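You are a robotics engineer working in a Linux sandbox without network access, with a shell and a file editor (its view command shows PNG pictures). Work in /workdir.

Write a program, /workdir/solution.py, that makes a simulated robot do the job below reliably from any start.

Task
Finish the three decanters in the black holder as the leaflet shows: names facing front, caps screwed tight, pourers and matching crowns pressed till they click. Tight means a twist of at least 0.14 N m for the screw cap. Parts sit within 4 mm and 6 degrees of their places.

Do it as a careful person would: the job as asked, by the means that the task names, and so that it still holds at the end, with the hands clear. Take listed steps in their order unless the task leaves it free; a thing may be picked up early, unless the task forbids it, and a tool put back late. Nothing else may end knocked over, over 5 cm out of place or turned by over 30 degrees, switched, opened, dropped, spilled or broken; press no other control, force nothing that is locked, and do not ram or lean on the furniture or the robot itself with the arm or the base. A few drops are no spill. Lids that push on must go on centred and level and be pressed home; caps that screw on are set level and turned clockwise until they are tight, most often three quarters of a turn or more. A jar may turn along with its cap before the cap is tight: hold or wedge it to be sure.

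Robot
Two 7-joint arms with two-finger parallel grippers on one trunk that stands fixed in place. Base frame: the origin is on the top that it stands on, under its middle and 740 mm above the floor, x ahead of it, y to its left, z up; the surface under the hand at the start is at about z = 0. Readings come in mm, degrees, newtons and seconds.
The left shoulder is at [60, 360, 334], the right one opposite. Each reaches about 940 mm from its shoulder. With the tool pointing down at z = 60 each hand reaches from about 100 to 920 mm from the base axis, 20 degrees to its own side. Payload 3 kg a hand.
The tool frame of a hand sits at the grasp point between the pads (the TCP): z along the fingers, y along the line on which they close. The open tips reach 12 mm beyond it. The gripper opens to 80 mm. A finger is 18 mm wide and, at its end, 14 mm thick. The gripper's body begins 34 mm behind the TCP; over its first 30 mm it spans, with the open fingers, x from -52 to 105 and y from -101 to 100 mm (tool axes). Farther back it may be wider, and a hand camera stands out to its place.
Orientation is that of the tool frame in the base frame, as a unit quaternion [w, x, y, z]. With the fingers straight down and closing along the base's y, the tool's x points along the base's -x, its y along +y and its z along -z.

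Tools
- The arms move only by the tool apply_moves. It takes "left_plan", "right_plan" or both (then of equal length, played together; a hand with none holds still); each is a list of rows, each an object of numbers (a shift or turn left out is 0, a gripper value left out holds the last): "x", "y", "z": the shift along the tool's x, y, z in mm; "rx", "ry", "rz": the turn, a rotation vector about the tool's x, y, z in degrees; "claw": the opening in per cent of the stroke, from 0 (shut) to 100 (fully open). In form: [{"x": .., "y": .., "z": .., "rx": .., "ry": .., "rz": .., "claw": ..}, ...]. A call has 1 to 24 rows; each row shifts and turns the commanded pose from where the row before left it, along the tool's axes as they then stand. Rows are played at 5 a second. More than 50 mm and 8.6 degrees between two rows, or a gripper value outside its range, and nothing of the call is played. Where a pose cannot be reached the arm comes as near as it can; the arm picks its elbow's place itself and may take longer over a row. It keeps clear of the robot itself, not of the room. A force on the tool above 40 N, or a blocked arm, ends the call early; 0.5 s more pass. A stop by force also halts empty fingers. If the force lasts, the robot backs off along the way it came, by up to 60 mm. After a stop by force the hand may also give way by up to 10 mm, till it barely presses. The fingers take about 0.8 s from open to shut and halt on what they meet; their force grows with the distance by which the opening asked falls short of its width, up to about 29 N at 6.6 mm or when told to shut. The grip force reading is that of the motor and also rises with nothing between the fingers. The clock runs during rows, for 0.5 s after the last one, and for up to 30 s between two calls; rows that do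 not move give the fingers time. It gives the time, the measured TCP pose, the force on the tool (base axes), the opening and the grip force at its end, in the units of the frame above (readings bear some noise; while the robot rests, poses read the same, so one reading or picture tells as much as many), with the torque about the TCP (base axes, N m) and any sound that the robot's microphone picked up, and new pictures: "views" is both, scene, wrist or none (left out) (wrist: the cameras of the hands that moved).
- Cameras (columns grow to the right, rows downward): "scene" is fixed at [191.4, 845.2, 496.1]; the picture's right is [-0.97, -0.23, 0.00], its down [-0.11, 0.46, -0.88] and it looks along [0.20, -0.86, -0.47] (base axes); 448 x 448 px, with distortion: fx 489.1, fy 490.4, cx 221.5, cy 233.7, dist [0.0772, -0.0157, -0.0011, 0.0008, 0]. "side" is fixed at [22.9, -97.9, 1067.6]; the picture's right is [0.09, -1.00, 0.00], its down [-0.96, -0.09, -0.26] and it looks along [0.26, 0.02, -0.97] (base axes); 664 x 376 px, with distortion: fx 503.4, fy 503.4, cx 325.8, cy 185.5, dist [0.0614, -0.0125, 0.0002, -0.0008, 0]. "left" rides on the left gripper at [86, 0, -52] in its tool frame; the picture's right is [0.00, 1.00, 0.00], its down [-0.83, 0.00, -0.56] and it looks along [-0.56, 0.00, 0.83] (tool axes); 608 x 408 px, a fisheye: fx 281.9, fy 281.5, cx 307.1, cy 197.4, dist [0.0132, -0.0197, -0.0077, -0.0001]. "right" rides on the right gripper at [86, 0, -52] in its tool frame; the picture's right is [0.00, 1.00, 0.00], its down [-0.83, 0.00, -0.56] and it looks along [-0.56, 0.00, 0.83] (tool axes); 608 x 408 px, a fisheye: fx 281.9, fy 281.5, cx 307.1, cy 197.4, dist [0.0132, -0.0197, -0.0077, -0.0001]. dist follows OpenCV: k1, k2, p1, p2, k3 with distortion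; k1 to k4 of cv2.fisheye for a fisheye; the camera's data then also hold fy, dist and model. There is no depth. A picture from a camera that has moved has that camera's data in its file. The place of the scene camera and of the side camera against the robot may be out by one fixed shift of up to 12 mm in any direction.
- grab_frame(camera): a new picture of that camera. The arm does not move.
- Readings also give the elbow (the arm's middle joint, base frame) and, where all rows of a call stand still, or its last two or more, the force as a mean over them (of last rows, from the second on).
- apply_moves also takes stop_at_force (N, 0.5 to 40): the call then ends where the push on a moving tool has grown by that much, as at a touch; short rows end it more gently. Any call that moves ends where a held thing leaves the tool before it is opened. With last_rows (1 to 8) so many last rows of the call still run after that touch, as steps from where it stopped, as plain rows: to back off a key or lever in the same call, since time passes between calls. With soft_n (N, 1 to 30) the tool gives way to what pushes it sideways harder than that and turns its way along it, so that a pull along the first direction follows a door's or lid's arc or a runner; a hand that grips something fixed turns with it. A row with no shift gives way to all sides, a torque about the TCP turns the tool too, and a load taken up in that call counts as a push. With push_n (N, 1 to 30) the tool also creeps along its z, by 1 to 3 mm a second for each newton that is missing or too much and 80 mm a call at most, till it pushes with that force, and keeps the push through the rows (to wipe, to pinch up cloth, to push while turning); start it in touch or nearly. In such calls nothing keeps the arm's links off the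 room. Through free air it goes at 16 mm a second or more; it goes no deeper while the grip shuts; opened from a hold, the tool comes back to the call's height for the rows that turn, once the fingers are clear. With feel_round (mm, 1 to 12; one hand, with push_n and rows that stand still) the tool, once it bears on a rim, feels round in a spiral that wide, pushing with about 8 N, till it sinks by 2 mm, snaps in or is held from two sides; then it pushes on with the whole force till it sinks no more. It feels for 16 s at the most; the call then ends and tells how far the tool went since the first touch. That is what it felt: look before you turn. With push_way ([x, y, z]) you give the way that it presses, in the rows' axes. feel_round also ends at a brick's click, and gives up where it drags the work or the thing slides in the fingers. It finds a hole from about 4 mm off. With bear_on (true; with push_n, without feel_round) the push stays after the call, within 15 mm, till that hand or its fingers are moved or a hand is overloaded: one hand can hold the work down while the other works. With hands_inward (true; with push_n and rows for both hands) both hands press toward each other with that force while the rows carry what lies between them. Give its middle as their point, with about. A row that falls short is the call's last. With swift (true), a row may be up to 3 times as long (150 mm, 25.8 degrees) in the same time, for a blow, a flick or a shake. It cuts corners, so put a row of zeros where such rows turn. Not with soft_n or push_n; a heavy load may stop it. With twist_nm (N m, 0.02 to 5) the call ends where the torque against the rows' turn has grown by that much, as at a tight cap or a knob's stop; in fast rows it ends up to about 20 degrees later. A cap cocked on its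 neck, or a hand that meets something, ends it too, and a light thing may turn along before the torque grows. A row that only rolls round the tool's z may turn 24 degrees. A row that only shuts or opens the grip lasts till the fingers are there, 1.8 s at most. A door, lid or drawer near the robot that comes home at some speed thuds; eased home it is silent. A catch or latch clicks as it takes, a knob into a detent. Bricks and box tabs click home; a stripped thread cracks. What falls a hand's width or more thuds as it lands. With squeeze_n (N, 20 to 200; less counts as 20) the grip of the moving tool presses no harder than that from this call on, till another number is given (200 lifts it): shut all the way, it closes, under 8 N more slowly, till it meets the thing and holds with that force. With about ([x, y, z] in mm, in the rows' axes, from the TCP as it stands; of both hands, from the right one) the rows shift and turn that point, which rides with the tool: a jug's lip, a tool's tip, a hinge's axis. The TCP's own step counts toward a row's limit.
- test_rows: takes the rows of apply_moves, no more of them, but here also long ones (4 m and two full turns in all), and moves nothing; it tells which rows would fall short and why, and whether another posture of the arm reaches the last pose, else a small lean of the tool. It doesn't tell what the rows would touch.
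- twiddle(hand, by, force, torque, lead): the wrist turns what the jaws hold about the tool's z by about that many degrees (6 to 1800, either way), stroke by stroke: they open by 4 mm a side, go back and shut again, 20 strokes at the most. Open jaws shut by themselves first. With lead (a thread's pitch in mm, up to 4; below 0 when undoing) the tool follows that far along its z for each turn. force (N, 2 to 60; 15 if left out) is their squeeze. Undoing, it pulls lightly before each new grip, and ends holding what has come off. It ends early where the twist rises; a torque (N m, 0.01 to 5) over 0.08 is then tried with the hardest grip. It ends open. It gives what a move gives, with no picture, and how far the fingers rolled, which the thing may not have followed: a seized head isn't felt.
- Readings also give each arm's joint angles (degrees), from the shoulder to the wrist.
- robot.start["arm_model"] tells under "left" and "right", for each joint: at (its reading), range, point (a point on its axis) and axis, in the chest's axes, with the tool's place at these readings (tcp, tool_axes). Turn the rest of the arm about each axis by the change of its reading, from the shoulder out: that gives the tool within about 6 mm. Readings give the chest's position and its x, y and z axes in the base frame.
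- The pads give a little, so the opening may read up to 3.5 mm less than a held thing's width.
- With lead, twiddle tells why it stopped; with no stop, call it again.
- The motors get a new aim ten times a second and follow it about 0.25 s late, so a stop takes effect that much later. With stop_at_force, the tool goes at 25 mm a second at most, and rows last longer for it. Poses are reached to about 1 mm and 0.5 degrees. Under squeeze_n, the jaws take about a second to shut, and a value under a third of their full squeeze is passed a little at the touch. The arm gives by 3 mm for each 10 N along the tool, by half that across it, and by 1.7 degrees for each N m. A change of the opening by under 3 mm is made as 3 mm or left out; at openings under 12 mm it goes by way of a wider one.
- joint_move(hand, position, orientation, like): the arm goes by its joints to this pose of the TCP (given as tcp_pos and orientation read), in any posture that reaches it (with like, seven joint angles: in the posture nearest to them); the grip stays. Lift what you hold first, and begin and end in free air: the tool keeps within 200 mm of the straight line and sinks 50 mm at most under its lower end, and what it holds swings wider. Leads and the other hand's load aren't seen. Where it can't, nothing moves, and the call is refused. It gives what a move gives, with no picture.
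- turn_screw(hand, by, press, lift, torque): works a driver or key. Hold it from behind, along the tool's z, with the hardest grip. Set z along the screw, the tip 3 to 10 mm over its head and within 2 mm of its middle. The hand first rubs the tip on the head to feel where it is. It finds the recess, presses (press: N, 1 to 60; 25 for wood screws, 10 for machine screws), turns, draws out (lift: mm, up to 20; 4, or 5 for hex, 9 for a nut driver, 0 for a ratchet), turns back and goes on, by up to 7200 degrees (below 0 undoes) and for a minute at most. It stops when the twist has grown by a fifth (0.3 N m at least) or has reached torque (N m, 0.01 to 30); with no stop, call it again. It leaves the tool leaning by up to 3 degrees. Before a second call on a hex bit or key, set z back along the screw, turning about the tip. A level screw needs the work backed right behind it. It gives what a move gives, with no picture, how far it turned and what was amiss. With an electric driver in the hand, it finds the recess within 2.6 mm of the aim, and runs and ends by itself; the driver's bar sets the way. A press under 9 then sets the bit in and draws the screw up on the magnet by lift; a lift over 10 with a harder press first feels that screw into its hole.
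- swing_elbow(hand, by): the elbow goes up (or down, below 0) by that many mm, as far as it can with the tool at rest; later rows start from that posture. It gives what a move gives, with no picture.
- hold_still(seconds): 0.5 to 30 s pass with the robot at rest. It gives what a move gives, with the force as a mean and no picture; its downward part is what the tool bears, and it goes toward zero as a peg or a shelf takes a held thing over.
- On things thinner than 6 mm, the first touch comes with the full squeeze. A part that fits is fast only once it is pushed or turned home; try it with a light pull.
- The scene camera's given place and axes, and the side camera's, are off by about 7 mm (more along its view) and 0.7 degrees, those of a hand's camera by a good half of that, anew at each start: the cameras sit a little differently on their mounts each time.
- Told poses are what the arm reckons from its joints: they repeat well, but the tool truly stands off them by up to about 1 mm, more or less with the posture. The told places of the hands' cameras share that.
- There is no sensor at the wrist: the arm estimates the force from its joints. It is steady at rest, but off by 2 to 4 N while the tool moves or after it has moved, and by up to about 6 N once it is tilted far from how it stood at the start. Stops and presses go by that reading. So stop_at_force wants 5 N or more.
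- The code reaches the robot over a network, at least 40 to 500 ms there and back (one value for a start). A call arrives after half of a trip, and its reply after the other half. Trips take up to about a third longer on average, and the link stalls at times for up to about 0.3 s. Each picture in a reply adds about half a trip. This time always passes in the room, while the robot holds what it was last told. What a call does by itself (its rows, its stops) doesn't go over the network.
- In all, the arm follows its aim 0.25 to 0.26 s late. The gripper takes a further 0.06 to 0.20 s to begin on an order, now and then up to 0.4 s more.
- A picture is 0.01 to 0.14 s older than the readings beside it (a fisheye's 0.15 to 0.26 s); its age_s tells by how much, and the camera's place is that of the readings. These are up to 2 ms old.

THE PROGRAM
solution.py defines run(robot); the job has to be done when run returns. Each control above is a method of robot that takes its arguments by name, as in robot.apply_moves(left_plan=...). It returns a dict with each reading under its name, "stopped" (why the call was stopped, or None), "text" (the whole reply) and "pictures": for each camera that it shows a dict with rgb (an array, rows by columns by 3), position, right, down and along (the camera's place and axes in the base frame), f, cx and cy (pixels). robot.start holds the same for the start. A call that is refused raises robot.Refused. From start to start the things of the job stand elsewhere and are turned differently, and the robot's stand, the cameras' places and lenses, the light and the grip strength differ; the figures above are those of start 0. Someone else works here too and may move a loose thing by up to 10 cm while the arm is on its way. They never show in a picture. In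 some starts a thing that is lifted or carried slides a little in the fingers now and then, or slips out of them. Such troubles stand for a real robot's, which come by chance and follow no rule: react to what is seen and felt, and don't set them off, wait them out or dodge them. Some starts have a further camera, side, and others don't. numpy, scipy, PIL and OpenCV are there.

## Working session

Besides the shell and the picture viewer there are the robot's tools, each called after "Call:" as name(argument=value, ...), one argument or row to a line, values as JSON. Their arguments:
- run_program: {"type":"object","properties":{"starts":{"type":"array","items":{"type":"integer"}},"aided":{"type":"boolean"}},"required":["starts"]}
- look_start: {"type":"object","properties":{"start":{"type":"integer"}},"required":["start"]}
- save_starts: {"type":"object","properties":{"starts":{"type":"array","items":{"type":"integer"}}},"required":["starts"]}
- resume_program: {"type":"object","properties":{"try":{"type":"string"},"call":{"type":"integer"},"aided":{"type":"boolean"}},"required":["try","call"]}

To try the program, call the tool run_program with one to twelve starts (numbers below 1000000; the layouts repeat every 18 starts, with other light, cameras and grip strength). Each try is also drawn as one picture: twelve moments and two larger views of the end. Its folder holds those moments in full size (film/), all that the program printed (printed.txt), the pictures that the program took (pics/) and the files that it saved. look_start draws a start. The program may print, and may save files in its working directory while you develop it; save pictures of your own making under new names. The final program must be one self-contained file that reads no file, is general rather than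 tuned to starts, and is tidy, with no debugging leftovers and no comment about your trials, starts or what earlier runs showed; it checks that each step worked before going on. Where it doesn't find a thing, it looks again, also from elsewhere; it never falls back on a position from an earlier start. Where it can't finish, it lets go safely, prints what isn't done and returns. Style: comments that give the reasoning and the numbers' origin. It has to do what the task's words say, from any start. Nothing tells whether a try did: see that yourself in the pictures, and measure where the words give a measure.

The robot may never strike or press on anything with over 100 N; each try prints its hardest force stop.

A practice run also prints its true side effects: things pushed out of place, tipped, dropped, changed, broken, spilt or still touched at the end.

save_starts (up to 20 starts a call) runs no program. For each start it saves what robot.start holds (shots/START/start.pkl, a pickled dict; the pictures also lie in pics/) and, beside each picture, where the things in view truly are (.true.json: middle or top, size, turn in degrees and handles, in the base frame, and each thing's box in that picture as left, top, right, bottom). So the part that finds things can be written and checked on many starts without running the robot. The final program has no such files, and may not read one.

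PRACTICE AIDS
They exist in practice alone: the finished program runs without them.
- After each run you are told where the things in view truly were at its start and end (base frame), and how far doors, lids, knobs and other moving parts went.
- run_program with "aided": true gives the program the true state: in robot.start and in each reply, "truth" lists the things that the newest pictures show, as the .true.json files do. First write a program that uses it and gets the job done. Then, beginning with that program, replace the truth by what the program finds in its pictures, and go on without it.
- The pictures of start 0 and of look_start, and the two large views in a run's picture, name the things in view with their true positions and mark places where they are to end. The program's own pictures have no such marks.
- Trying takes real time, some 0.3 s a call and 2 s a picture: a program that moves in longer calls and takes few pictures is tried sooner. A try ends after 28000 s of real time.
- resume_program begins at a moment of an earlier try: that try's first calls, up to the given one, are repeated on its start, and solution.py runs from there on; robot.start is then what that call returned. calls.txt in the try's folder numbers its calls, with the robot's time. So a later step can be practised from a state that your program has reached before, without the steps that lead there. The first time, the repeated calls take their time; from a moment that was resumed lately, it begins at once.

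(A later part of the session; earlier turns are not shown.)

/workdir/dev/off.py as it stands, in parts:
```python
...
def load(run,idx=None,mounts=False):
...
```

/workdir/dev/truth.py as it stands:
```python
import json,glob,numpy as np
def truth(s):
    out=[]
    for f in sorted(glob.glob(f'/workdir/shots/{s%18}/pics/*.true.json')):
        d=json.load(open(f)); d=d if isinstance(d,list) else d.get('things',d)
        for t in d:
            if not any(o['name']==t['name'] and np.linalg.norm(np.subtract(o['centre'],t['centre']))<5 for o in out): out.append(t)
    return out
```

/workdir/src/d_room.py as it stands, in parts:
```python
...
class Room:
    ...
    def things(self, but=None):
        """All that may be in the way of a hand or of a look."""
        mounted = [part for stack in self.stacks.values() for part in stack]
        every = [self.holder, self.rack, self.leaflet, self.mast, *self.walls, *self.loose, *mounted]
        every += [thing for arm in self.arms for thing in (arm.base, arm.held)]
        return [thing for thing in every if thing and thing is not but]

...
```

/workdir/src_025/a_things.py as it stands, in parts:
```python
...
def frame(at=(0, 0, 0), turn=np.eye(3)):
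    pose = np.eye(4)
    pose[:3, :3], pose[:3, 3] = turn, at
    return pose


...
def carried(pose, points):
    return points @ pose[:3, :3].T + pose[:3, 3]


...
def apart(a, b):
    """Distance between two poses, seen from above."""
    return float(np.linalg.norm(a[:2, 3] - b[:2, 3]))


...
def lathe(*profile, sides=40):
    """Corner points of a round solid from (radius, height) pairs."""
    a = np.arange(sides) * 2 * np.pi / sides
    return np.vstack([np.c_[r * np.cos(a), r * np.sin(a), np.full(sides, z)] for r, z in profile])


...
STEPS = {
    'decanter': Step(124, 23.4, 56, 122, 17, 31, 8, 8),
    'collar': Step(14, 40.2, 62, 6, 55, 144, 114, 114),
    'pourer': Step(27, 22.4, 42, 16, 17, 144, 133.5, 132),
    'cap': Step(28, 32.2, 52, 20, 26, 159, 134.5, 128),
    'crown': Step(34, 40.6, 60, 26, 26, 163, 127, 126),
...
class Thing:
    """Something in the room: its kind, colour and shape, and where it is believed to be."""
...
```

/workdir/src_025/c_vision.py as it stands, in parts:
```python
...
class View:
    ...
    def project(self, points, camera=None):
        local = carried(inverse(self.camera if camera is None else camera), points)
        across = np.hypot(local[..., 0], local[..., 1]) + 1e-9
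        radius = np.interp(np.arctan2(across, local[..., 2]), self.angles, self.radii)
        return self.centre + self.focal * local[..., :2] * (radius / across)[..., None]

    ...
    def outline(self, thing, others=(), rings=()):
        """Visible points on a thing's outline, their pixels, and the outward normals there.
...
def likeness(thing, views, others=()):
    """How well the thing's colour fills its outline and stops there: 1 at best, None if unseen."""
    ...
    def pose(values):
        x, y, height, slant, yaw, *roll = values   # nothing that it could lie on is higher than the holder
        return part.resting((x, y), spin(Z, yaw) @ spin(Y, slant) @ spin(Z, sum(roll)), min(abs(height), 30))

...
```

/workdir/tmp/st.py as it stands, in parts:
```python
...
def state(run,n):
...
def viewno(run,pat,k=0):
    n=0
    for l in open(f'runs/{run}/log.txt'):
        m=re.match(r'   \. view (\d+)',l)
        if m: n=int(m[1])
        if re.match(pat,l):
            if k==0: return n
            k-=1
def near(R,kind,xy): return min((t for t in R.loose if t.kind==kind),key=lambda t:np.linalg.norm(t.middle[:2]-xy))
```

```bash
cd /workdir && sed -n 1,260p src/e_job.py
```

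```text
# ----------------------------------------------------------------------- job

HOVER = 65      # this far above its grip the hand sees a part whole, with the tips clear of it
OVER_RIM = 24   # a part is brought this far over its seat's rim before the last look
TOUCH = 6       # the force reading wanders by up to 4 N
TWIST = 0.25    # N m; 0.14 is asked for, the rest covers the error of the reading
THREAD = 3      # the cap's pitch
TRIES = 6
LYING = 20      # the cost of leaving a part lying; an easy grip costs about 1, a tight one 10
ELBOW_ROOM = 150   # a neighbour within this may keep the hand, which is 200 wide, from a part
# Where to try a part that lands on the rim: the fits have about 1 mm of play. The first
# figure is along the camera's view, where the part's place in the fingers is least sure.
SHIFTS = [(0, 0), (-1.1, 0), (1.1, 0), (0, 1.1), (0, -1.1), *lathe((2.2, 0), sides=8)[:, :2]]


def crowding(gap, ample):
    """The cost of a gap that is less than ample."""
    return 3 * max(1 - gap / ample, 0) ** 2 + 12 * max(1 - gap / 8, 0) ** 2 if gap > 2 else np.inf


def cheapest(choices):
    """The result of the cheapest choice, or None.

    Each choice is a generator that runs up its cost in stages, the quick ones first. Only the
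    cheapest so far is taken further, so the first to get through is the best.
    """
    queue = [(0.0, index, choice) for index, choice in enumerate(choices)]
    while queue and queue[0][0] < np.inf:
        cost, index, choice = queue[0]
        try:
            heapq.heapreplace(queue, (cost + next(choice), index, choice))
        except StopIteration as through:
            dbg(f'   cheapest {cost:.2f}')  #DBG
            return through.value
    return None


def tip_dip(lean):
    """How far the lowest corner of the finger tips hangs below the TCP."""
    return TIP * np.cos(np.radians(lean)) + 9 * abs(np.sin(np.radians(lean)))


def standing_grip(part, yaw, lean):
    """The tool's pose on a standing part; the tips go equally deep at any lean."""
    return frame(carried(part.pose, (STEPS[part.kind].grip - TIP + tip_dip(lean)) * Z), tool_turn(yaw, lean))


def fallen_grip(part, yaw, lean, up=0, down=0):
    """The tool's pose on a fallen part, and the opening that passes it.

    Closing across it, the outer half of the pads takes its waist, or a decanter's body some way
    down from there. Closing along it, they take its ends, high enough to meet the rim of its mouth.
    """
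    turn, step = tool_turn(yaw, lean), STEPS[part.kind]
    at, opening = carried(part.pose, (step.waist - down) * Z) - 4 * turn[:, 2], 80 if down else step.opening - 4
    corners = carried(part.pose, part.corners)
    if abs(turn[:, 1] @ part.pose[:3, 2]) > 0.5:
        at, opening = part.middle + MOUTHS[part.kind][0][0, 0] * Z, np.ptp(corners @ turn[:, 1]) + 16
    at[2] = max(at[2], corners[:, 2].min() + tip_dip(lean) + 2) + up
    return frame(at, turn), opening


def ways_down(part, hold):
    """The leans with which a held part can be set on the table, as (cost, lean), the best first.

    If it can't be stood up yet, lying is better than standing on its head.
    """
    ways, steady = [], STEPS[part.kind].steady
    for lean in range(-60, 61, 3):
        pose = part.resting((0, 0), tool_turn(0, lean) @ hold[:3, :3])
        tool, slant = pose @ inverse(hold), tilt(pose)
        if part.kind == 'collar':
            slant = min(slant, 180 - slant)
        if carried(tool, HAND_SKIN)[:, 2].min() > 4 and tool[2, 3] > tip_dip(lean):
            lying = LYING + ((slant - 90) / 15) ** 2 if 60 < slant < 120 else 2 * LYING
            ways.append(((5 * (slant / steady) ** 2 if slant < steady else lying) + (lean / 50) ** 2, lean))
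    return sorted(ways)


class Job:
    def __init__(self, robot):
        self.room = Room(robot)
        self.setback = None      # the latest, till the hands have recovered from it
        self.spots = Counter()   # how often something was set down on each spot of the table

    # ---- planning

    def approach(self, arm, kind, hold, colour):
        """The easiest way to hold a part over its seat: (cost, postures, the part's last yaw).

        A decanter can go in two ways round. Round parts go on in any turn, and two postures a
        quarter turn apart are chosen, for two looks at the decanter.
        """
        room, step = self.room, STEPS[kind]
        yaws = (0, 180) if kind == 'decanter' else range(0, 360, 30)
        seated = {yaw: room.seat(colour, step.home) @ frame(turn=spin(Z, yaw)) @ inverse(hold) for yaw in yaws}
        postures = {yaw: arm.chain.easiest(raised(seated[yaw], step.rim + OVER_RIM - step.home)) for yaw in yaws}
        beside = [part for other in COLOURS if other != colour for part in room.stacks[other]]
        options = []
        for yaw, turn in itertools.product(yaws, (0,) if kind == 'decanter' else (90, -90)):
            first, last = postures[(yaw + turn) % 360], postures[yaw]
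            if first is not None and last is not None and np.abs(first - last).max() < 120:
                cost = (arm.chain.strain([first, last]).mean() + ((last[6] - arm.chain.range[6].mean()) / 200) ** 2
                        + crowding(clearance(carried(seated[yaw], HAND_SKIN), 0, beside), 18))
                options.append((cost, [first, last] if turn else [last], yaw))
        return min(options, key=lambda option: option[0], default=(np.inf, None, None))

    def access(self, arm, tool, opening, part):
        """The costs of bringing a hand down to a part; returns the posture above it."""
        room = self.room
        hand, fingers = carried(tool, HAND_SKIN), finger_skin(opening)
        if not part.fallen:   # the very tips come close to the rack or the seat by design
            fingers = fingers[fingers[:, 2] < TIP - 5]
        near = [thing for thing in room.things(part) if thing is not arm.held]
        yield crowding(clearance(hand, 0, near), 25) if clearance(hand, 0, [part, room.table]) > 4 else np.inf
        yield crowding(clearance(carried(tool, fingers), 0, near), 10)
        joints = arm.chain.easiest(tool)
        yield np.inf if joints is None else arm.chain.strain(joints)[0]
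        above, obstacles = arm.chain.easiest(raised(tool, HOVER), joints), room.obstacles(arm, part)
        yield np.inf if above is None else crowding(min(
            clearance(hand + HOVER * Z, 0, obstacles),
            *(room.link_gap(arm, posture, obstacles) for posture in (joints, above))), 35)
        return above

    def choose_grip(self, part, colour=None):
        """The grip that leaves most room and strains the joints least, here and where the part goes.

        Returns the arm, its posture above the part, the opening and the tool's pose; or None.
        Without a colour the part is only to be moved.
        """
        room = self.room

        @lru_cache(maxsize=None)
        def seating(arm, yaw, lean):
            return self.approach(arm, part.kind, inverse(standing_grip(part, yaw, lean)) @ part.pose, colour)

        def when_standing(arm, yaw, lean):
            yield (lean / 18) ** 2 + 0.3 * arm.at_rest
            tool, opening = standing_grip(part, yaw, lean), STEPS[part.kind].opening
            above = yield from self.access(arm, tool, opening, part)
            if colour:
                cost, postures, _ = seating(arm, yaw if part.kind == 'decanter' else 0, lean)
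                yield cost
                yield 0 if room.route(arm, above, postures[0], part, inverse(tool) @ part.pose) else np.inf
            yield 0 if room.route(arm, arm.joints, above) else np.inf
            return arm, above, opening, tool

        def when_fallen(arm, yaw, lean, up, down):
            yield (up / 4) ** 2 + (lean / 50) ** 2
            tool, opening = fallen_grip(part, yaw, lean, up, down)
            yield min(ways_down(part, inverse(tool) @ part.pose), default=(np.inf,))[0]
            above = yield from self.access(arm, tool, opening, part)
            yield 0 if room.route(arm, arm.joints, above) else np.inf
            return arm, above, opening, tool

        if not part.fallen:
            choices = itertools.product(room.arms, range(0, 360, 5), range(-40, 41, 5))
            return cheapest(itertools.starmap(when_standing, choices))
        turns = 15 if tilt(part.pose) > 165 else 180 if part.kind == 'decanter' else 90
        yaws = heading(part.pose[:3, 2]) + np.arange(0, 360, turns)
        downs = (0, 40, 70, 100) if part.kind == 'decanter' else (0,)
        return cheapest(itertools.starmap(when_fallen, itertools.product(room.arms, yaws, range(-60, 61, 4), (0, 4), downs)))

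    def choose_spot(self, arm, wanted):
        """Where to set the held part down: the spot, the tool's pose there and the posture above it; or None.

        A part that will still lie needs room for the grip that stands it up. One that was
        in the way of the wanted part goes well away from that.
        """
        room, part, hold = self.room, arm.held, arm.hold

        @lru_cache(maxsize=None)
        def spot_cost(spot):
            gap = clearance(np.array([[*spot, 10], [*spot, 60]]), part.size, room.things(part), 90)
            return 2 * crowding(gap, 90) + np.linalg.norm(part.middle[:2] - spot) / 250 + 2 * self.spots[spot]

        def stages(way, spot, yaw):
            yield way[0] + spot_cost(spot)
            placed = Thing(part.kind, pose=part.resting(spot, tool_turn(yaw, way[1]) @ hold[:3, :3]))
            tool = placed.pose @ inverse(hold)
            yield crowding(clearance(carried(placed.pose, placed.corners), 0, room.things(part)), 30)
            above = yield from self.access(arm, tool, arm.opening, placed)
            if way[0] >= LYING:
                for cost in itertools.accumulate(self.access(arm, *fallen_grip(placed, heading(placed.pose[:3, 2]), -44), placed)):
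                    if cost > LYING:
                        break
                yield min(cost, LYING)
            yield 0 if room.route(arm, arm.joints, above, part, hold) else np.inf
            return spot, tool, above

        # Far enough from the robot to be seen all round, and 150 mm from the bench's ends.
        spots = [spot for spot in itertools.product(range(200, 540, 45), room.holder.pose[1, 3] + np.arange(-450, 451, 45))
                 if wanted in (None, part) or np.linalg.norm(wanted.middle[:2] - spot) > ELBOW_ROOM + part.size]
        return cheapest(itertools.starmap(stages, itertools.product(ways_down(part, hold)[:3], spots, range(0, 360, 30))))

    # ---- picking up

    @staticmethod
    def come_down(arm, goal, point, heights):
        """Stop at some heights over a goal, each time taking out what the stops so far were off by.

        Friction leaves the joints up to 2 mm short, by an amount that stays about the same while
        they keep their direction. `point` (tool axes) is the one that has to be right.
        """
        lag = None
        for height in heights:
            if not arm.glide(frame(height * Z - (0 if lag is None else lag)) @ goal, step=20, stop_at_force=TOUCH + 3):
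                return False
            off = carried(arm.pose, point) - carried(arm.aim, point)
            lag = off if lag is None else 0.7 * off + 0.3 * lag
        dbg(f'came down: off {(carried(arm.pose, point) - carried(goal, point) - height * Z).round(2)}')  #DBG
        return True

    def next_part(self, kind, colour):
        """A loose part for this step: of like parts one that blocks a seat, or a standing one, the least tried."""
        if self.room.last_seen:
            self.room.look_for_missing()
        for _ in range(2):
            parts = [part for part in self.room.loose if part.kind == kind and part.colour not in set(COLOURS) - {colour}]
            if parts:
                return min(parts, key=lambda part: (part.pose[2, 3] < 100, part.fallen, part.tried, -part.pose[1, 3]))
            self.room.look_for_missing()
        raise Setback(f'no {kind} is to be seen')

    def pick(self, part, arm, above, opening, tool):
        """Take a part and lift it; returns the arm that holds it."""
        room, step = self.room, STEPS[part.kind]
        part.tried += 1
        dbg(f'pick {part} {arm.side} yaw {heading(-tool[:3, 0]):.0f} lean {np.degrees(np.arcsin(-tool[2, 0])):.0f} tilt {tilt(part.pose):.0f} opening {opening:.0f}', part)  #DBG
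        room.travel(arm, above)
        arm.jaws(opening)

        # Someone may have moved it, or a neighbour, while the arm was on its way.
        view, planned = arm.look(), part.middle
        room.strike_out([view])
        if room.last_seen:
            raise Setback(f'something has been moved near the {part}')
        if part.kind == 'pourer' or part.fallen:
            fit(part, [view], (1.5, 1.5, 0, 0, 0, 0), room.things(part), (4, 3, 2), frame(planned))
        else:
            settle(part, [view], room.things(part), (-6, 0, 6))
        dbg(f'refit by {(part.middle - planned).round(1)} like {likeness(part, [view], room.things(part))}', part)  #DBG

        if not self.come_down(arm, frame(part.middle - planned) @ tool, np.zeros(3), (30, 12, 0)):
            arm.barred.append(above)
            if arm.stopped:
                room.lose(part)
            raise Setback(f'the hand does not get down to the {part}')
        arm.jaws(0)
        if arm.width < 6 or not part.fallen and abs(arm.width - step.width) > 2.5:
            room.lose(part)
            raise Setback(f'the fingers closed on {arm.width} mm, which is not the {part}')
        room.loose.remove(part)
        arm.held, arm.hold = part, inverse(arm.pose) @ part.pose
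        if abs(arm.hold[1, 2]) < 0.5:   # the fingers have centred it
            arm.hold[1, 3] -= carried(arm.hold, step.waist * Z)[1]
        if not arm.glide(raised(arm.aim, 22), step=8) or not arm.glide(raised(arm.aim, 25), step=25):
            raise Setback(f'the {part} did not come up')
        return arm
```

```bash
cd /workdir && sed -n 261,500p src/e_job.py; cat src/z_debug.py
```

```text
    def put_down(self, arm, wanted=None):
        """Set the held part on a free spot of the table, on its foot if the hand can turn it so far."""
        room, part = self.room, arm.held
        below = raised(arm.pose, -carried(part.pose, part.corners)[:, 2].min())   # the last resort
        spot, tool, above = self.choose_spot(arm, wanted) or (None, below, arm.joints)
        self.spots[spot] += 1
        dbg(f'put down {part} at {tool[:3, 3].round()} yaw {heading(-tool[:3, 0]):.0f} lean {np.degrees(np.arcsin(-tool[2, 0])):.0f} tilt {tilt(tool @ arm.hold):.0f}')  #DBG
        room.travel(arm, above)
        tips = carried(tool, finger_skin(arm.width))[:, 2].min()   # they are not to touch the table
        if arm.glide(raised(tool, 12), step=15, stop_at_force=TOUCH + 3):
            arm.glide(raised(tool, max(-3, 1 - tips)), step=2, stop_at_force=TOUCH)
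        dbg(f'touched {arm.pose[2, 3] - tool[2, 3]:.1f}', part)  #DBG
        arm.glide(raised(arm.pose, 1))
        arm.held = None
        arm.jaws(min(arm.opening + 8, 80))
        arm.glide(raised(arm.pose, HOVER), step=15)
        room.examine(part)

    def fetch(self, kind, colour):
        """Pick up a part for a step. One that has fallen is first stood up, one that is hemmed in is freed."""
        room = self.room
        for _ in range(TRIES):
            part = wanted = self.next_part(kind, colour)
            if kind == 'decanter' and part.named < 1 and not part.fallen:
                room.read_name(part, room.look_round(part.middle, (0, 90, 180, 270), part=part))
            grip = self.choose_grip(part, colour)
            if grip and not part.fallen:
                return self.pick(part, *grip)
            near = [other for other in room.loose if other is not part and apart(other.pose, part.pose) < ELBOW_ROOM]
            near.sort(key=lambda other: apart(other.pose, wanted.pose))
            while not grip:
                if not near:
                    raise Setback(f'no hand gets at the {kind}')
                part = near.pop(0)
                grip = self.choose_grip(part)
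            self.put_down(self.pick(part, *grip), wanted)
        raise Setback(f'the {kind} does not stand up')

    # ---- putting on

    def measure_hold(self, arm, view):
        """See how the part sits in the fingers; it can slide and swing only between their faces."""
        part, others = arm.held, self.room.things(arm.held)
        held, square = part.pose, part.kind == 'decanter'
        across = unit(np.cross(arm.pose[:3, 1], held[:3, 2]))
        pivot = frame(arm.pose[:3, 3], np.c_[across, np.cross(held[:3, 2], across), held[:3, 2]])
        agreeing = fit(part, [view], (1.5, 1, 0.4, 0.2, 0.3, 3 * square), others, (6, 3, 2), pivot)
        best = (1.5 * agreeing, part.pose)   # shading alone can make a false slide fit a third better
        dbg(f'   tight {agreeing}/{len(part.miss)} {(inverse(pivot) @ part.pose @ inverse(held) @ pivot)[:3, 3].round(1)}')  #DBG
        # A pourer's edges are too faint to tell a slide from the background: if it misses, it is taken anew.
        slides = itertools.product((-5, 0, 5), (-9, -4.5, 0, 4.5), (-10, 0, 10)) if part.kind != 'pourer' else ()
        for x, z, swing in slides:
            part.pose = pivot @ nudge(np.array([x, 0, z, 0, swing, 0])) @ inverse(pivot) @ held
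            agreeing = fit(part, [view], (4, 1, 4, 0.3, 6, 3 * square), others, (9, 4, 2), pivot)
            best = max(best, (agreeing, part.pose), key=lambda pair: pair[0])
        part.pose = best[1]
        arm.hold = inverse(arm.pose) @ part.pose
        change = inverse(pivot) @ part.pose @ inverse(held) @ pivot
        dbg(f'hold n {best[0]:.0f} change {change[:3, 3].round(1)} {turn_vector(change[:3, :3]).round(1)} like {likeness(part, [view], others)}', part)  #DBG
        return np.linalg.norm(change[:3, 3]) > 4 or tilt(change) > 3

    def lower(self, arm, height, force=TOUCH, step=5):
        """Lower the held part's foot towards a height. True if it got there without a touch."""
        return arm.glide(raised(arm.aim, height - (arm.aim @ arm.hold)[2, 3]), step=step, stop_at_force=force)

    def line_up(self, arm, colour):
        """Bring the held part over its seat and measure both; returns the tool's pose at the rim."""
        room, part = self.room, arm.held
        for _ in range(3):
            _, postures, yaw = self.approach(arm, part.kind, arm.hold, colour)
            if postures is None:
                raise Setback(f'the {arm.side} arm does not reach the {colour} pocket')
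            views = []
            for joints in postures:
                room.travel(arm, joints)
                views.append(arm.look())
            if not self.measure_hold(arm, views[-1]):
                break
        room.strike_out(views)
        if part.kind != 'decanter':
            # Each view tells best what lies across it; with both, the arm's own error drops out.
            decanter = room.stacks[colour][0]
            before = decanter.pose  #DBG
            fit(decanter, views, (1.5, 1.5, 0, 0, 0, 2), room.things(decanter))
            dbg(f'seat moved {(decanter.pose - before)[:2, 3].round(2)}', decanter)  #DBG
        return room.seat(colour, STEPS[part.kind].rim) @ frame(turn=spin(Z, yaw)) @ inverse(arm.hold)

    def set_on(self, arm, colour):
        """Lower the held part past the rim of its seat till it rests.

        If it lands on the rim it is lifted and tried a little to one side: sliding it across
        would drag the decanter, which stands only 20 mm deep in its pocket.
        """
        part, step = arm.held, STEPS[arm.held.kind]
        goal = self.line_up(arm, colour)
        ahead, jams = unit(np.cross(goal[:3, 1], Z)), 0
        for along, across in SHIFTS:
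            arm.heard = ''
            shift = along * ahead + across * np.cross(Z, ahead)
            if (self.come_down(arm, frame(shift) @ goal, arm.hold[:3, 3], (12, 7, 3))
                    and self.lower(arm, step.rim - 5, step=1.5)):
                self.lower(arm, step.rest - 4, step=4)
            height = part.pose[2, 3]
            dbg(f'touched at {height:.1f} rest {step.rest} shift {along:.1f},{across:.1f} off {((part.pose - goal @ arm.hold)[:3, 3] @ np.c_[ahead, np.cross(Z, ahead)]).round(1)} heard {arm.heard.strip()}', part)  #DBG
            if height < step.rest + 3:
                return
            arm.glide(raised(arm.aim, step.rim + 18 - height), step=8)
            jams += height < step.rim - 8
            if jams == 2:   # it gets past the rim and sticks, so it is askew in the fingers
                break
        raise Setback(f'the {part} does not go on')

    def press_home(self, arm):
        """Press till the part clicks. The arm gives 3 mm for 10 N, so it aims that much deeper."""
        for force in (22, 28, 34):
            if 'snap' in arm.heard or 'click' in arm.heard:
                return
            self.lower(arm, arm.held.pose[2, 3] - 4 - 0.3 * force, force, step=2)
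            arm.glide(arm.pose)
        if 'snap' not in arm.heard and 'click' not in arm.heard:
            raise Setback(f'the {arm.held} did not click')

    def screw_tight(self, arm, cap):
        """Turn the cap that rests on the thread; the square pocket keeps the decanter from turning."""
        upright = frame(cap.pose[:3, 3] + (STEPS['cap'].rest - STEPS['cap'].home + STEPS['cap'].grip) * Z,
                        tool_turn(heading(-arm.pose[:3, 0])))
        if tilt(upright @ inverse(arm.pose)) > 2 or np.linalg.norm((upright - arm.pose)[:3, 3]) > 1.5:
            arm.glide(upright)
        top, rolled, tight = arm.pose[2, 3], 0, False
        while not tight and rolled < 2000:
            reply = arm.call('twiddle', hand=arm.side, by=1080, force=15, torque=TWIST, lead=THREAD)
            arm.aim, tight = arm.pose, 'torque asked' in (arm.stopped or '')
            rolled += max(float(reply.get('fingers rolled', 0)), 100)
        dbg(f'screwed, rolled {rolled} sunk {top - arm.pose[2, 3]:.1f}')  #DBG
        if not tight or rolled < 500 or top - arm.pose[2, 3] < 1.5:   # the thread has two turns
            # It is cocked or has not caught. Undone, it stays in the fingers and can be taken anew.
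            arm.call('twiddle', hand=arm.side, by=-1440, force=15, torque=2 * TWIST, lead=-THREAD)
            arm.aim = arm.pose
            arm.jaws(0)
            arm.held, arm.hold = cap, inverse(standing_grip(cap, 0, 0)) @ cap.pose
            raise Setback('the cap did not come tight')

    def inspect(self, arm, stack):
        """Step back and see that the last part sits where it should, and a decanter's name faces front."""
        room, part = self.room, stack[-1]
        arm.glide(raised(arm.pose, HOVER + 10), step=20)
        views, others = [arm.look()], room.things(part)
        if part.kind == 'decanter':
            views += room.look_round(part.middle, (180,)) or room.look_round(part.middle, (0,))
            fit(part, views, (1, 1, 0, 0, 0, 2), others)
            dbg(f'name {name_evidence(part, views, others):.2f}')  #DBG
        room.strike_out(views)
        score = likeness(part, views, others)
        dbg(f'mounted {part} like {score}', part)  #DBG
        if score is not None and score < GONE:
            room.last_seen.append(stack.pop().middle)
            raise Setback(f'the {part} is not on its seat')
        if part.kind == 'decanter' and name_evidence(part, views, others) < -0.3:
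            part.named = 0.0
            room.read_name(part, views)
            room.loose.append(stack.pop())
            raise Setback(f'the name on the {part} faces sideways')

    def mount(self, kind, colour):
        """One step of the leaflet, for one decanter."""
        room, step = self.room, STEPS[kind]
        room.in_turn = kind
        arm = self.fetch(kind, colour)
        part = arm.held
        self.set_on(arm, colour)
        if kind in ('pourer', 'crown'):
            self.press_home(arm)
        arm.held = None
        arm.jaws(step.opening)
        part.pose = room.seat(colour, step.home)
        if kind == 'cap':
            self.screw_tight(arm, part)
        room.stacks[colour].append(part)
        self.inspect(arm, room.stacks[colour])

    def recover(self):
        """Open empty fingers and get the hands up; set down what they hold, to take it anew."""
        for arm in self.room.arms:
            if not arm.held and arm.width < arm.opening - 5:
                arm.jaws(arm.opening)
            if arm.pose[2, 3] < 230:
                arm.glide(raised(arm.pose, 40), step=10)
            if arm.held:
                self.put_down(arm)

    def attempt(self, task, *arguments):
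        """Try a task, after recovering from the setback before; True if it worked."""
        try:
            if self.setback:
                self.recover()
            self.setback = None
            task(*arguments)
        except Setback as setback:
            self.setback = setback
            if isinstance(setback, Slipped):
                self.room.last_seen.append(setback.part.middle)
            print(setback)
            dbg(f'SETBACK {setback}', getattr(setback, 'part', None))  #DBG
        return not self.setback

    def withdraw(self):
        for arm in self.room.arms:
            self.room.travel(arm, arm.rest)

    def undone(self):
        return [(kind, colour) for index, kind in enumerate(STEPS) for colour in reversed(COLOURS)
                if len(self.room.stacks[colour]) <= index]

    def finish(self):
        """Work through the leaflet, as far as it goes.

        The leaflet leaves the order of the decanters free, so one that gives trouble waits
        for the others, whose parts are then out of the way.
        """
        failures = Counter()
        if any(self.attempt(self.room.survey) for _ in range(TRIES)):
            while steps := self.undone():
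                step = min((step for step in steps if step[0] == steps[0][0]), key=failures.__getitem__)
                if failures[step] == TRIES:
                    break
                failures[step] += not self.attempt(self.mount, *step)
        any(self.attempt(self.withdraw) for _ in range(TRIES))


def run(robot):
    job = Job(robot)
    job.finish()
    undone = ', '.join(f'{kind} ({colour})' for kind, colour in job.undone())
    print(f'not done: {undone}' if undone else 'done')


import pickle, time as _time
_T = dict(n=0, t0=_time.time(), truth=None, f=None, calls=0)
_NM = {'decanter': '%s decanter', 'crown': '%s crown', 'cap': 'screw cap', 'collar': 'neck collar', 'pourer': 'pourer'}
def _w(s):
    if _T['f'] is None: _T['f'] = open('log.txt', 'w')
    _T['f'].write(s + '\n'); _T['f'].flush()
def dbg(msg, part=None):
    if part is not None:
        msg += f' | at {part.middle.round(1).tolist()}'
        if part.kind == 'decanter': msg += f' yaw {turn_vector(part.pose[:3, :3])[2]:.1f}'
        T = _T['truth']
        if T:
            T = T.get('things', T) if isinstance(T, dict) else T
            c = [t for t in T if t['name'] == _NM[part.kind].replace('%s', part.colour)]
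            if c:
                t = min(c, key=lambda t: np.linalg.norm(np.array(t['centre']) - part.middle))
                msg += f' true {t["centre"]} yaw {t["yaw"]} tilt {t["tilt"]}'
    _w(msg)
def trace_call(arm, control, arguments, reply):
    _T['calls'] += 1
    if reply.get('truth'): _T['truth'] = reply['truth']
    plan = arguments.get(arm.side + '_plan')
    d = ''
    if plan: d = f'{len(plan)}x' + str({k: round(v, 1) for k, v in plan[0].items() if abs(v) > .05 or k == 'claw'}).replace("'", '').replace(' ', '')
    opt = {k: v for k, v in arguments.items() if not k.endswith('_plan') and k not in ('hand', 'position', 'orientation', 'like', 'seconds')}
    ex = {k[:34]: str(v)[:160] for k, v in reply.items() if not k.startswith(('left_', 'right_', 'chest', 'stop', 'head')) and 'joints allow' not in k and k not in ('text', 'pictures', 'truth', 'time')}
    if 'like' in arguments and np.abs(arm.joints - arguments['like']).max() > 4: ex['LIKE'] = np.round(arguments['like']).tolist()
    if control != 'hold_still':
        _w(f'   . #{_T["calls"]} {reply["time"]:.0f} {arm.side[0]} {control[:5]} {d} {opt or ""} at {arm.pose[:3, 3].round(1).tolist()} j {arm.joints.round().astype(int).tolist()} F {arm.force.tolist()} T {reply[arm.side + "_torque"]} w {arm.width} {(reply.get("stopped") or "")[:160]} {ex or ""}')
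def trace_view(arm, reply):
    _T['n'] += 1; _T['calls'] += 1; _T['truth'] = reply.get('truth')
    pickle.dump(dict(pic=reply['pictures'][arm.side], side=arm.side, pose=arm.pose, width=arm.width, joints=arm.joints, mount=arm.mount, truth=reply.get('truth'),
                     held=arm.held and (arm.held.kind, arm.held.colour), hold=arm.hold,
                     things=[(t.kind, t.colour, t.pose) for t in _T['room'].things() if t.kind in SHAPES]), open(f'v{_T["n"]:03d}.pkl', 'wb'))
    _w(f'   . view {_T["n"]} real {_time.time() - _T["t0"]:.0f} s')
_init = Room.__init__
def _init2(self, robot):
    _init(self, robot); _T['room'] = self
Room.__init__ = _init2
```

```bash
cd /workdir && cp -r src src_028 && grep -n "struck\|SETBACK\|examined\|search" runs/028_start63/log.txt | cut -c1-250; cat tmp/st.py; cat dev/off.py | head -60; df -h /workdir | tail -1
```

```text
40:search [('blue decanter', 0.77, [226.0, 335.0, 68.0]), ('blue decanter', 0.78, [225.0, 335.0, 68.0]), ('green decanter', 0.7, [307.0, 311.0, 68.0]), ('green decanter', 0.7, [307.0, 311.0, 68.0]), ('red decanter', 0.92, [473.0, 417.0, 68.0]), ('red
44:search [('blue crown', 0.94, [470.0, -383.0, 24.0]), ('blue crown', 0.94, [470.0, -383.0, 24.0]), ('blue crown', 0.94, [470.0, -383.0, 24.0]), ('green crown', 0.92, [426.0, -38.0, 24.0]), ('green crown', 0.92, [426.0, -38.0, 24.0]), ('green crown'
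48:search [('cap', 0.65, [58.0, 149.0, 18.0]), ('cap', 0.64, [201.0, -51.0, 18.0]), ('cap', 0.99, [349.0, -262.0, 18.0]), ('cap', 0.99, [417.0, -300.0, 18.0]), ('cap', 0.99, [427.0, -157.0, 18.0]), ('cap', 0.72, [433.0, 74.0, 18.0]), ('cap', 0.63, [2
76:struck out collar 0.24 | at [198.0, -54.0, 6.0] true [199.0, -54.0, 6.0] yaw 36.0 tilt 0
104:search [('collar', 1.0, [199.0, -54.0, 6.0])]
121:examined collar in 4 views: tilt 0 az 0 like 0.9206150690169548 | at [198.2, -54.3, 6.0] true [199.0, -54.0, 6.0] yaw 36.0 tilt 0
227:struck out collar 0.00 | at [198.2, -54.3, 6.0] true [199.0, -54.0, 6.0] yaw 36.0 tilt 0
240:search [('collar', 1.0, [198.0, -54.0, 6.0])]
256:examined collar in 4 views: tilt 0 az 0 like 0.9394506143848008 | at [198.3, -54.3, 6.0] true [199.0, -54.0, 6.0] yaw 36.0 tilt 0
# rebuild a Job from a saved view
exec(open('tmp/cases.py').read())
import off; off.dbg=dbg=lambda *a: None
class Rob: Refused=Exception
def state(run,n):
    d=pickle.load(open(f'runs/{run}/v{n:03d}.pkl','rb')); s=int(run.split('start')[1])%18
    r=Rob(); r.start=pickle.load(open(f'shots/{s}/start.pkl','rb')); J=Job(r); R=J.room; R.unknown=[]
    for k,c,p in d['things']:
        t=Thing(k,c,p)
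        if k in ('holder','rack','leaflet'): setattr(R,k,t)
        else: R.loose.append(t)
    R.walls=[fixture(*s,R.holder.pose) for s in SURROUNDINGS]
    for a in R.arms:
        a.joints=d['joints'] if a.side==d['side'] else a.rest; a.width=60; a.pose=a.chain.forward(a.joints)[0]
    return J,R
def viewno(run,pat,k=0):
    n=0
    for l in open(f'runs/{run}/log.txt'):
        m=re.match(r'   \. view (\d+)',l)
        if m: n=int(m[1])
        if re.match(pat,l):
            if k==0: return n
            k-=1
def near(R,kind,xy): return min((t for t in R.loose if t.kind==kind),key=lambda t:np.linalg.norm(t.middle[:2]-xy))
# offline harness: loads the source without the debug hooks
import pickle,glob,sys,time,re
sys.path.insert(0,'/workdir/dev')
from truth import truth
from vu import mont
for f in sorted(glob.glob('/workdir/src/[a-y]_*.py')): exec(compile(open(f).read(),f,'exec'))
class FA: pass
def load(run,idx=None,mounts=False):
    arms={s:FA() for s in ('left','right')}
    for s,a in arms.items(): a.mount=None; a.side=s
    V=[]
    for f in sorted(glob.glob(f'/workdir/runs/{run}/v*.pkl')):
        if idx and int(f[-7:-4]) not in idx: continue
        d=pickle.load(open(f,'rb')); a=arms[d['side']]; a.pose=d['pose']; a.width=d['width']
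        if a.mount is None:
            pc=d['pic']; a.mount=inverse(a.pose)@frame(pc['position'],np.c_[pc['right'],pc['down'],pc['along']])
        if mounts is True: a.mount=d['mount']
        elif mounts: a.mount=mounts[d['side']]
        v=View(d['pic'],a); v.truth=d['truth']; v.n=int(f[-7:-4]); v.d=d; V.append(v)
    return arms,V
def six(T): return np.r_[T[:3,3],turn_vector(T[:3,:3])].round(2).tolist()
def drawfit(thing,k=0,scale=3,pad=12):
    view,pts,e,n=thing.found[k]
    if not len(e): return np.zeros((10,10,3),np.uint8)
    p=view.project(carried(thing.pose,pts)); o=view.outline(thing)[1]
    al=np.vstack([e,o]); lo=np.maximum(al.min(0).astype(int)-pad,0); hi=al.max(0).astype(int)+pad
    im=cv2.resize(view.raw[lo[1]:hi[1],lo[0]:hi[0]],None,fx=scale,fy=scale,interpolation=cv2.INTER_CUBIC)
    for q in o: cv2.circle(im,tuple(((q-lo+.5)*scale).astype(int)),0,(255,255,255))
    for a,b,nn in zip(e,p,n):
        x=(a-b)@nn; cv2.line(im,tuple(((b-lo+.5)*scale).astype(int)),tuple(((b+nn*x*3-lo+.5)*scale).astype(int)),(255,0,255) if abs(x)>.7 else (0,255,255))
    return im[::-1,::-1]
/dev/vda        252G  7.0G   75G   9% /
```

```bash
cd /workdir && for s in 54 55 56 59 60 61 62 63 64 66; do echo "== $s"; grep -h "struck\|SETBACK" runs/028_start$s/log.txt | cut -c1-200; done; cat tmp/chk.py
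```

```text
== 54
== 55
== 56
== 59
struck out cap 0.00 | at [402.5, -393.7, 17.6] true [409.0, -458.0, 18.0] yaw -110.0 tilt 0
SETBACK something has been moved near the cap
== 60
== 61
== 62
== 63
struck out collar 0.24 | at [198.0, -54.0, 6.0] true [199.0, -54.0, 6.0] yaw 36.0 tilt 0
struck out collar 0.00 | at [198.2, -54.3, 6.0] true [199.0, -54.0, 6.0] yaw 36.0 tilt 0
== 64
== 66
SETBACK the blue decanter has slipped out of the fingers | at [156.3, 178.8, 91.1] yaw 83.6 true [156.0, 180.0, 68.0] yaw 174.0 tilt 0
SETBACK the hand does not get down to the collar
# compact summary of a run's logs
import sys,glob,re
for d in sorted(glob.glob(f'/workdir/runs/{sys.argv[1]}_start*')):
    L=open(d+'/log.txt').read().splitlines()
    ev=[re.sub(r'\.\d+([], ])',r'\1',l)[:125] for l in L if l.startswith(('SETBACK','struck','examined','put down','DROP'))]
    mis=[l for l in L if l.startswith('touched at')]
    print(d.split('/')[-1],'touches',len(mis),'min like',min([float(m[1]) for l in L if (m:=re.match(r'mounted.*like (\d\S*)',l))],default=0).__round__(2),'name',[l.split()[1] for l in L if l.startswith('name ')],'rolled',[l.split()[2] for l in L if l.startswith('screwed')])
    for e in ev[:int(sys.argv[2]) if len(sys.argv)>2 else 8]: print('    ',e)
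```

```bash
cd /workdir && cat > tmp/so63.py <<'E'
exec(open('tmp/st.py').read())
run='028_start63'
ims=[]
for k in (0,1):
    n=viewno(run,'struck out',k)
    J,R=state(run,n)
    p=near(R,'collar',(198,-54))
    for m in (n-1,n):
        arms,V=load(run,[m],True); v=V[0]
        pts,px,nn=v.outline(p,R.things(p))
        print(n,m,v.tool[:3,3].round(),likeness(p,[v],R.things(p)),len(pts),apart(v.tool,p.pose))
        im=v.raw.copy()
        for q in px: cv2.circle(im,tuple(q.astype(int)),0,(255,0,255))
        ims.append(im)
from PIL import Image
Image.fromarray(np.vstack([np.hstack(ims[:2]),np.hstack(ims[2:])])).save('tmp/so63.png')
E
python3 tmp/so63.py
```

```text
16 15 [307. 311. 191.] None 0 381.1002586648515
16 16 [295. -51. 180.] 0.24489795918367346 49 96.95478712642623
37 36 [294. -49. 185.] 0.0 44 96.05614421610119
37 37 [294. -50. 205.] 0.0 41 95.91679612258385
```

View /workdir/tmp/so63.png

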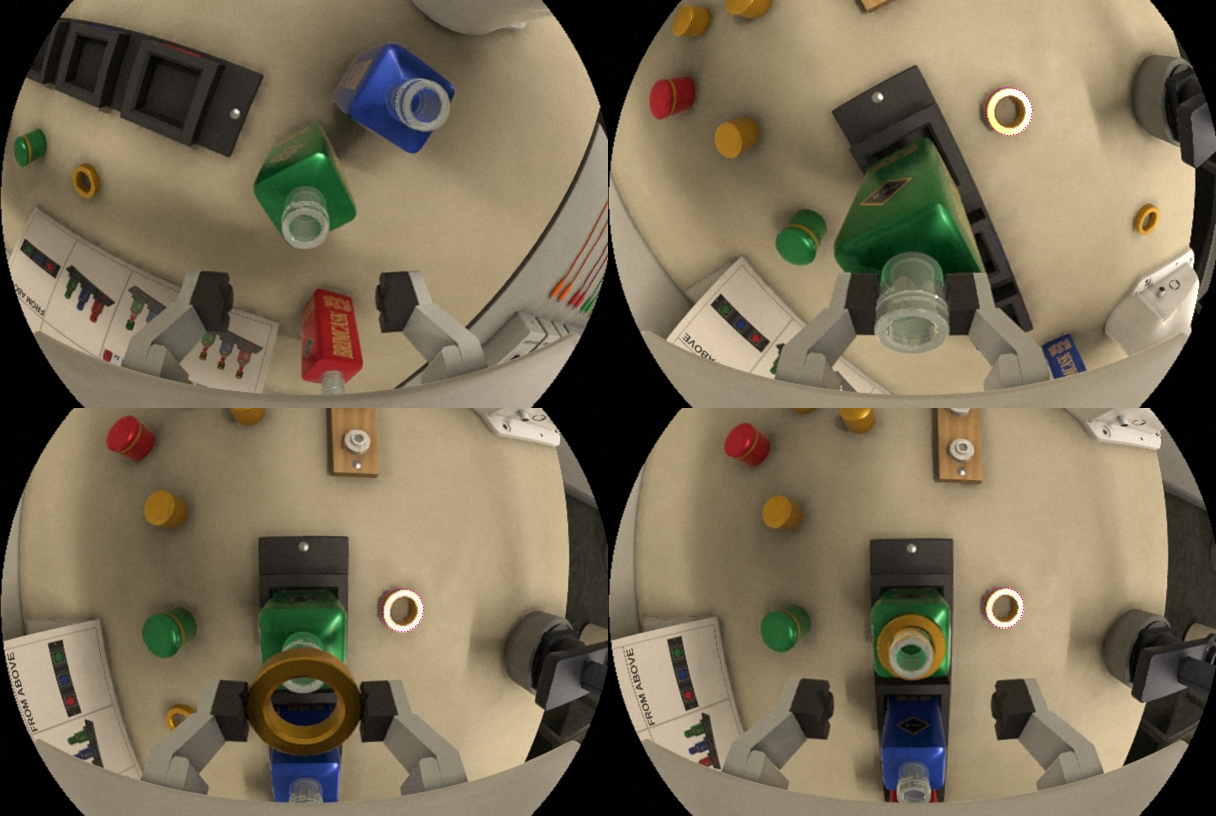

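```bash
cd /workdir && cat > tmp/burnt.py <<'E'
import pickle,glob,cv2,numpy as np,sys
from PIL import Image
out=[]
for d in sorted(glob.glob('runs/02[5-8]_start*')):
    rows=[]
    for f in sorted(glob.glob(d+'/v*.pkl')):
        try: v=pickle.load(open(f,'rb'))
        except Exception: continue
        raw=v['pic']['rgb']; m=(raw.min(2)>243).astype(np.uint8)
        n,lab,st,c=cv2.connectedComponentsWithStats(m)
        for k in range(1,n):
            if st[k,4]>40: rows.append((st[k,4],f,c[k],raw))
    print(d,len(rows),sorted([int(r[0]) for r in rows])[::-1][:8])
    rng=np.random.default_rng(0)
    for i in rng.permutation(len(rows))[:6]:
        a,f,c,raw=rows[i]
        p=cv2.getRectSubPix(raw,(80,80),tuple(map(float,c))).copy()
        cv2.putText(p,d[-2:],(2,10),0,0.35,(255,0,255))
        out.append(p)
while len(out)%14: out.append(np.zeros_like(out[0]))
Image.fromarray(np.vstack([np.hstack(out[i:i+14]) for i in range(0,len(out),14)])).save('tmp/burnt.png')
E
python3 tmp/burnt.py
```

```text
runs/025_start22 15 [197, 184, 150, 122, 110, 108, 92, 83]
runs/025_start27 3 [90, 62, 58]
runs/026_start46 0 []
runs/026_start49 1 [143]
runs/026_start50 52 [1304, 849, 780, 649, 460, 459, 432, 336]
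runs/026_start51 16 [315, 312, 290, 217, 175, 174, 154, 138]
runs/026_start52 4 [147, 58, 50, 43]
runs/026_start53 14 [279, 163, 124, 107, 105, 102, 98, 71]
runs/027_start36 0 []
runs/027_start44 2 [82, 53]
runs/027_start46 58 [6476, 1337, 1230, 899, 654, 624, 617, 587]
runs/027_start47 4 [341, 323, 149, 48]
runs/028_start54 16 [285, 265, 187, 169, 160, 149, 117, 114]
runs/028_start55 1 [41]
runs/028_start56 0 []
runs/028_start57 5 [218, 174, 69, 50, 47]
runs/028_start59 0 []
runs/028_start60 0 []
runs/028_start61 2 [55, 48]
runs/028_start62 0 []
runs/028_start63 5 [387, 264, 113, 104, 89]
runs/028_start64 1 [55]
runs/028_start65 2 [130, 47]
runs/028_start66 5 [693, 169, 74, 57, 44]
```

View /workdir/tmp/burnt.png

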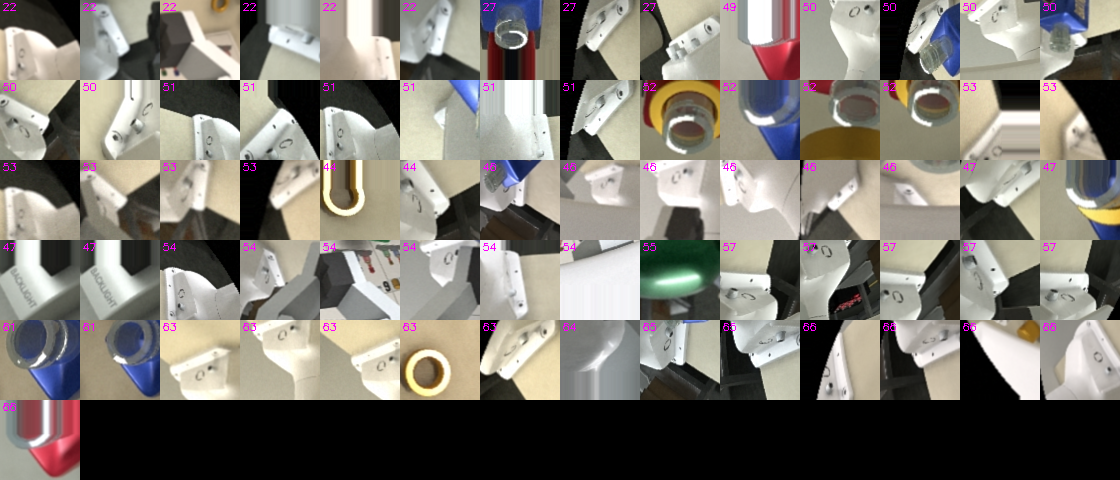

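```bash
cd /workdir && cat > tmp/so63b.py <<'E'
exec(open('tmp/st.py').read())
run='028_start63'
for m in (16,36,37):
    J,R=state(run,m)
    p=near(R,'collar',(198,-54))
    arms,V=load(run,[m],True); v=V[0]
    px=v.project(carried(frame((198.2,-54.3,0)),lathe((17,12),sides=12)))
    print(v.white.round(), [v.raw[int(round(b)),int(round(a))].tolist() for a,b in px])
E
python3 tmp/so63b.py
cat > tmp/likes.py <<'E'
# likeness of every truly standing part in every near view
exec(open('tmp/st.py').read())
import sys
for d in sorted(glob.glob('runs/028_start*')+glob.glob('runs/026_start*')):
    run=d.split('/')[1]; low=[]; cnt=0
    for f in sorted(glob.glob(d+'/v*.pkl'))[14:]:
        n=int(f[-7:-4])
        try: arms,V=load(run,[n],True)
        except Exception: continue
        v=V[0]
        T=[Thing(k,c,p) for k,c,p in v.d['things']]
        for p in T:
            if p.kind in STEPS and p.pose[2,3]<4 and apart(v.tool,p.pose)<250:
                s=likeness(p,[v],[t for t in T if t is not p])
                if s is not None:
                    cnt+=1
                    if s<0.5: low.append((n,str(p),round(s,2)))
    print(run,cnt,low,flush=True)
E
timeout 570 python3 tmp/likes.py
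```

```text
[180. 161. 126.] [[255, 254, 162], [255, 254, 170], [255, 255, 187], [255, 255, 218], [255, 255, 235], [254, 255, 243], [255, 255, 251], [255, 254, 249], [255, 255, 247], [255, 254, 232], [254, 255, 214], [255, 255, 182]]
[163. 146. 114.] [[255, 250, 230], [253, 246, 226], [255, 245, 234], [255, 245, 234], [255, 251, 236], [255, 251, 236], [254, 245, 232], [255, 247, 230], [255, 247, 233], [253, 242, 230], [254, 245, 230], [254, 245, 223]]
[163. 146. 114.] [[255, 246, 220], [255, 251, 224], [255, 254, 229], [255, 251, 234], [255, 249, 235], [255, 251, 236], [255, 249, 234], [255, 248, 236], [255, 250, 236], [255, 250, 236], [255, 252, 230], [255, 251, 224]]
026_start46 0 []
026_start49 121 []
026_start50 90 []
026_start51 151 [(17, 'collar', 0.09)]
026_start52 102 []
026_start53 87 [(26, 'collar', 0.46)]
028_start54 86 [(18, 'collar', 0.35), (22, 'collar', 0.31)]
028_start55 109 []
028_start56 119 []
028_start57 44 []
028_start59 135 [(55, 'cap', 0.0)]
028_start60 109 []
028_start61 120 []
028_start62 99 []
028_start63 147 [(16, 'collar', 0.24), (36, 'collar', 0.0), (37, 'collar', 0.0)]
028_start64 116 []
028_start65 89 []
028_start66 110 []
```

```bash
cd /workdir && cat > tmp/so63c.py <<'E'
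exec(open('tmp/st.py').read())
from PIL import Image
out=[]
for run,m in (('026_start51',17),('026_start53',26),('028_start54',18),('028_start54',22)):
    arms,V=load(run,[m],True); v=V[0]
    T=[Thing(k,c,p) for k,c,p in v.d['things']]
    for p in T:
        if p.kind=='collar' and p.pose[2,3]<4 and (s:=likeness(p,[v],[t for t in T if t is not p])) is not None and s<.5:
            px=v.project(carried(p.pose,lathe((17,12),sides=8)))
            print(run,m,round(s,2),v.white.round(), [v.raw[int(round(b)),int(round(a))].tolist() for a,b in px])
            out.append(cv2.resize(cv2.getRectSubPix(v.raw,(80,80),tuple(px.mean(0))),None,fx=3,fy=3))
Image.fromarray(np.hstack(out)).save('tmp/so63.png')
E
python3 tmp/so63c.py
```

```text
026_start51 17 0.09 [176. 175. 149.] [[255, 255, 254], [254, 254, 254], [252, 252, 249], [252, 252, 244], [252, 251, 226], [255, 255, 236], [255, 255, 253], [255, 255, 246]]
026_start53 26 0.46 [176. 161. 130.] [[240, 227, 141], [255, 244, 161], [255, 248, 174], [255, 255, 214], [255, 252, 207], [252, 250, 207], [255, 255, 215], [255, 255, 175]]
028_start54 18 0.35 [162. 153. 132.] [[255, 255, 235], [255, 255, 233], [255, 255, 232], [255, 255, 220], [255, 255, 212], [255, 255, 225], [255, 255, 218], [255, 255, 236]]
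028_start54 22 0.31 [170. 163. 145.] [[255, 255, 195], [255, 255, 198], [255, 255, 208], [255, 255, 236], [255, 255, 236], [255, 255, 242], [255, 255, 232], [255, 251, 206]]
```

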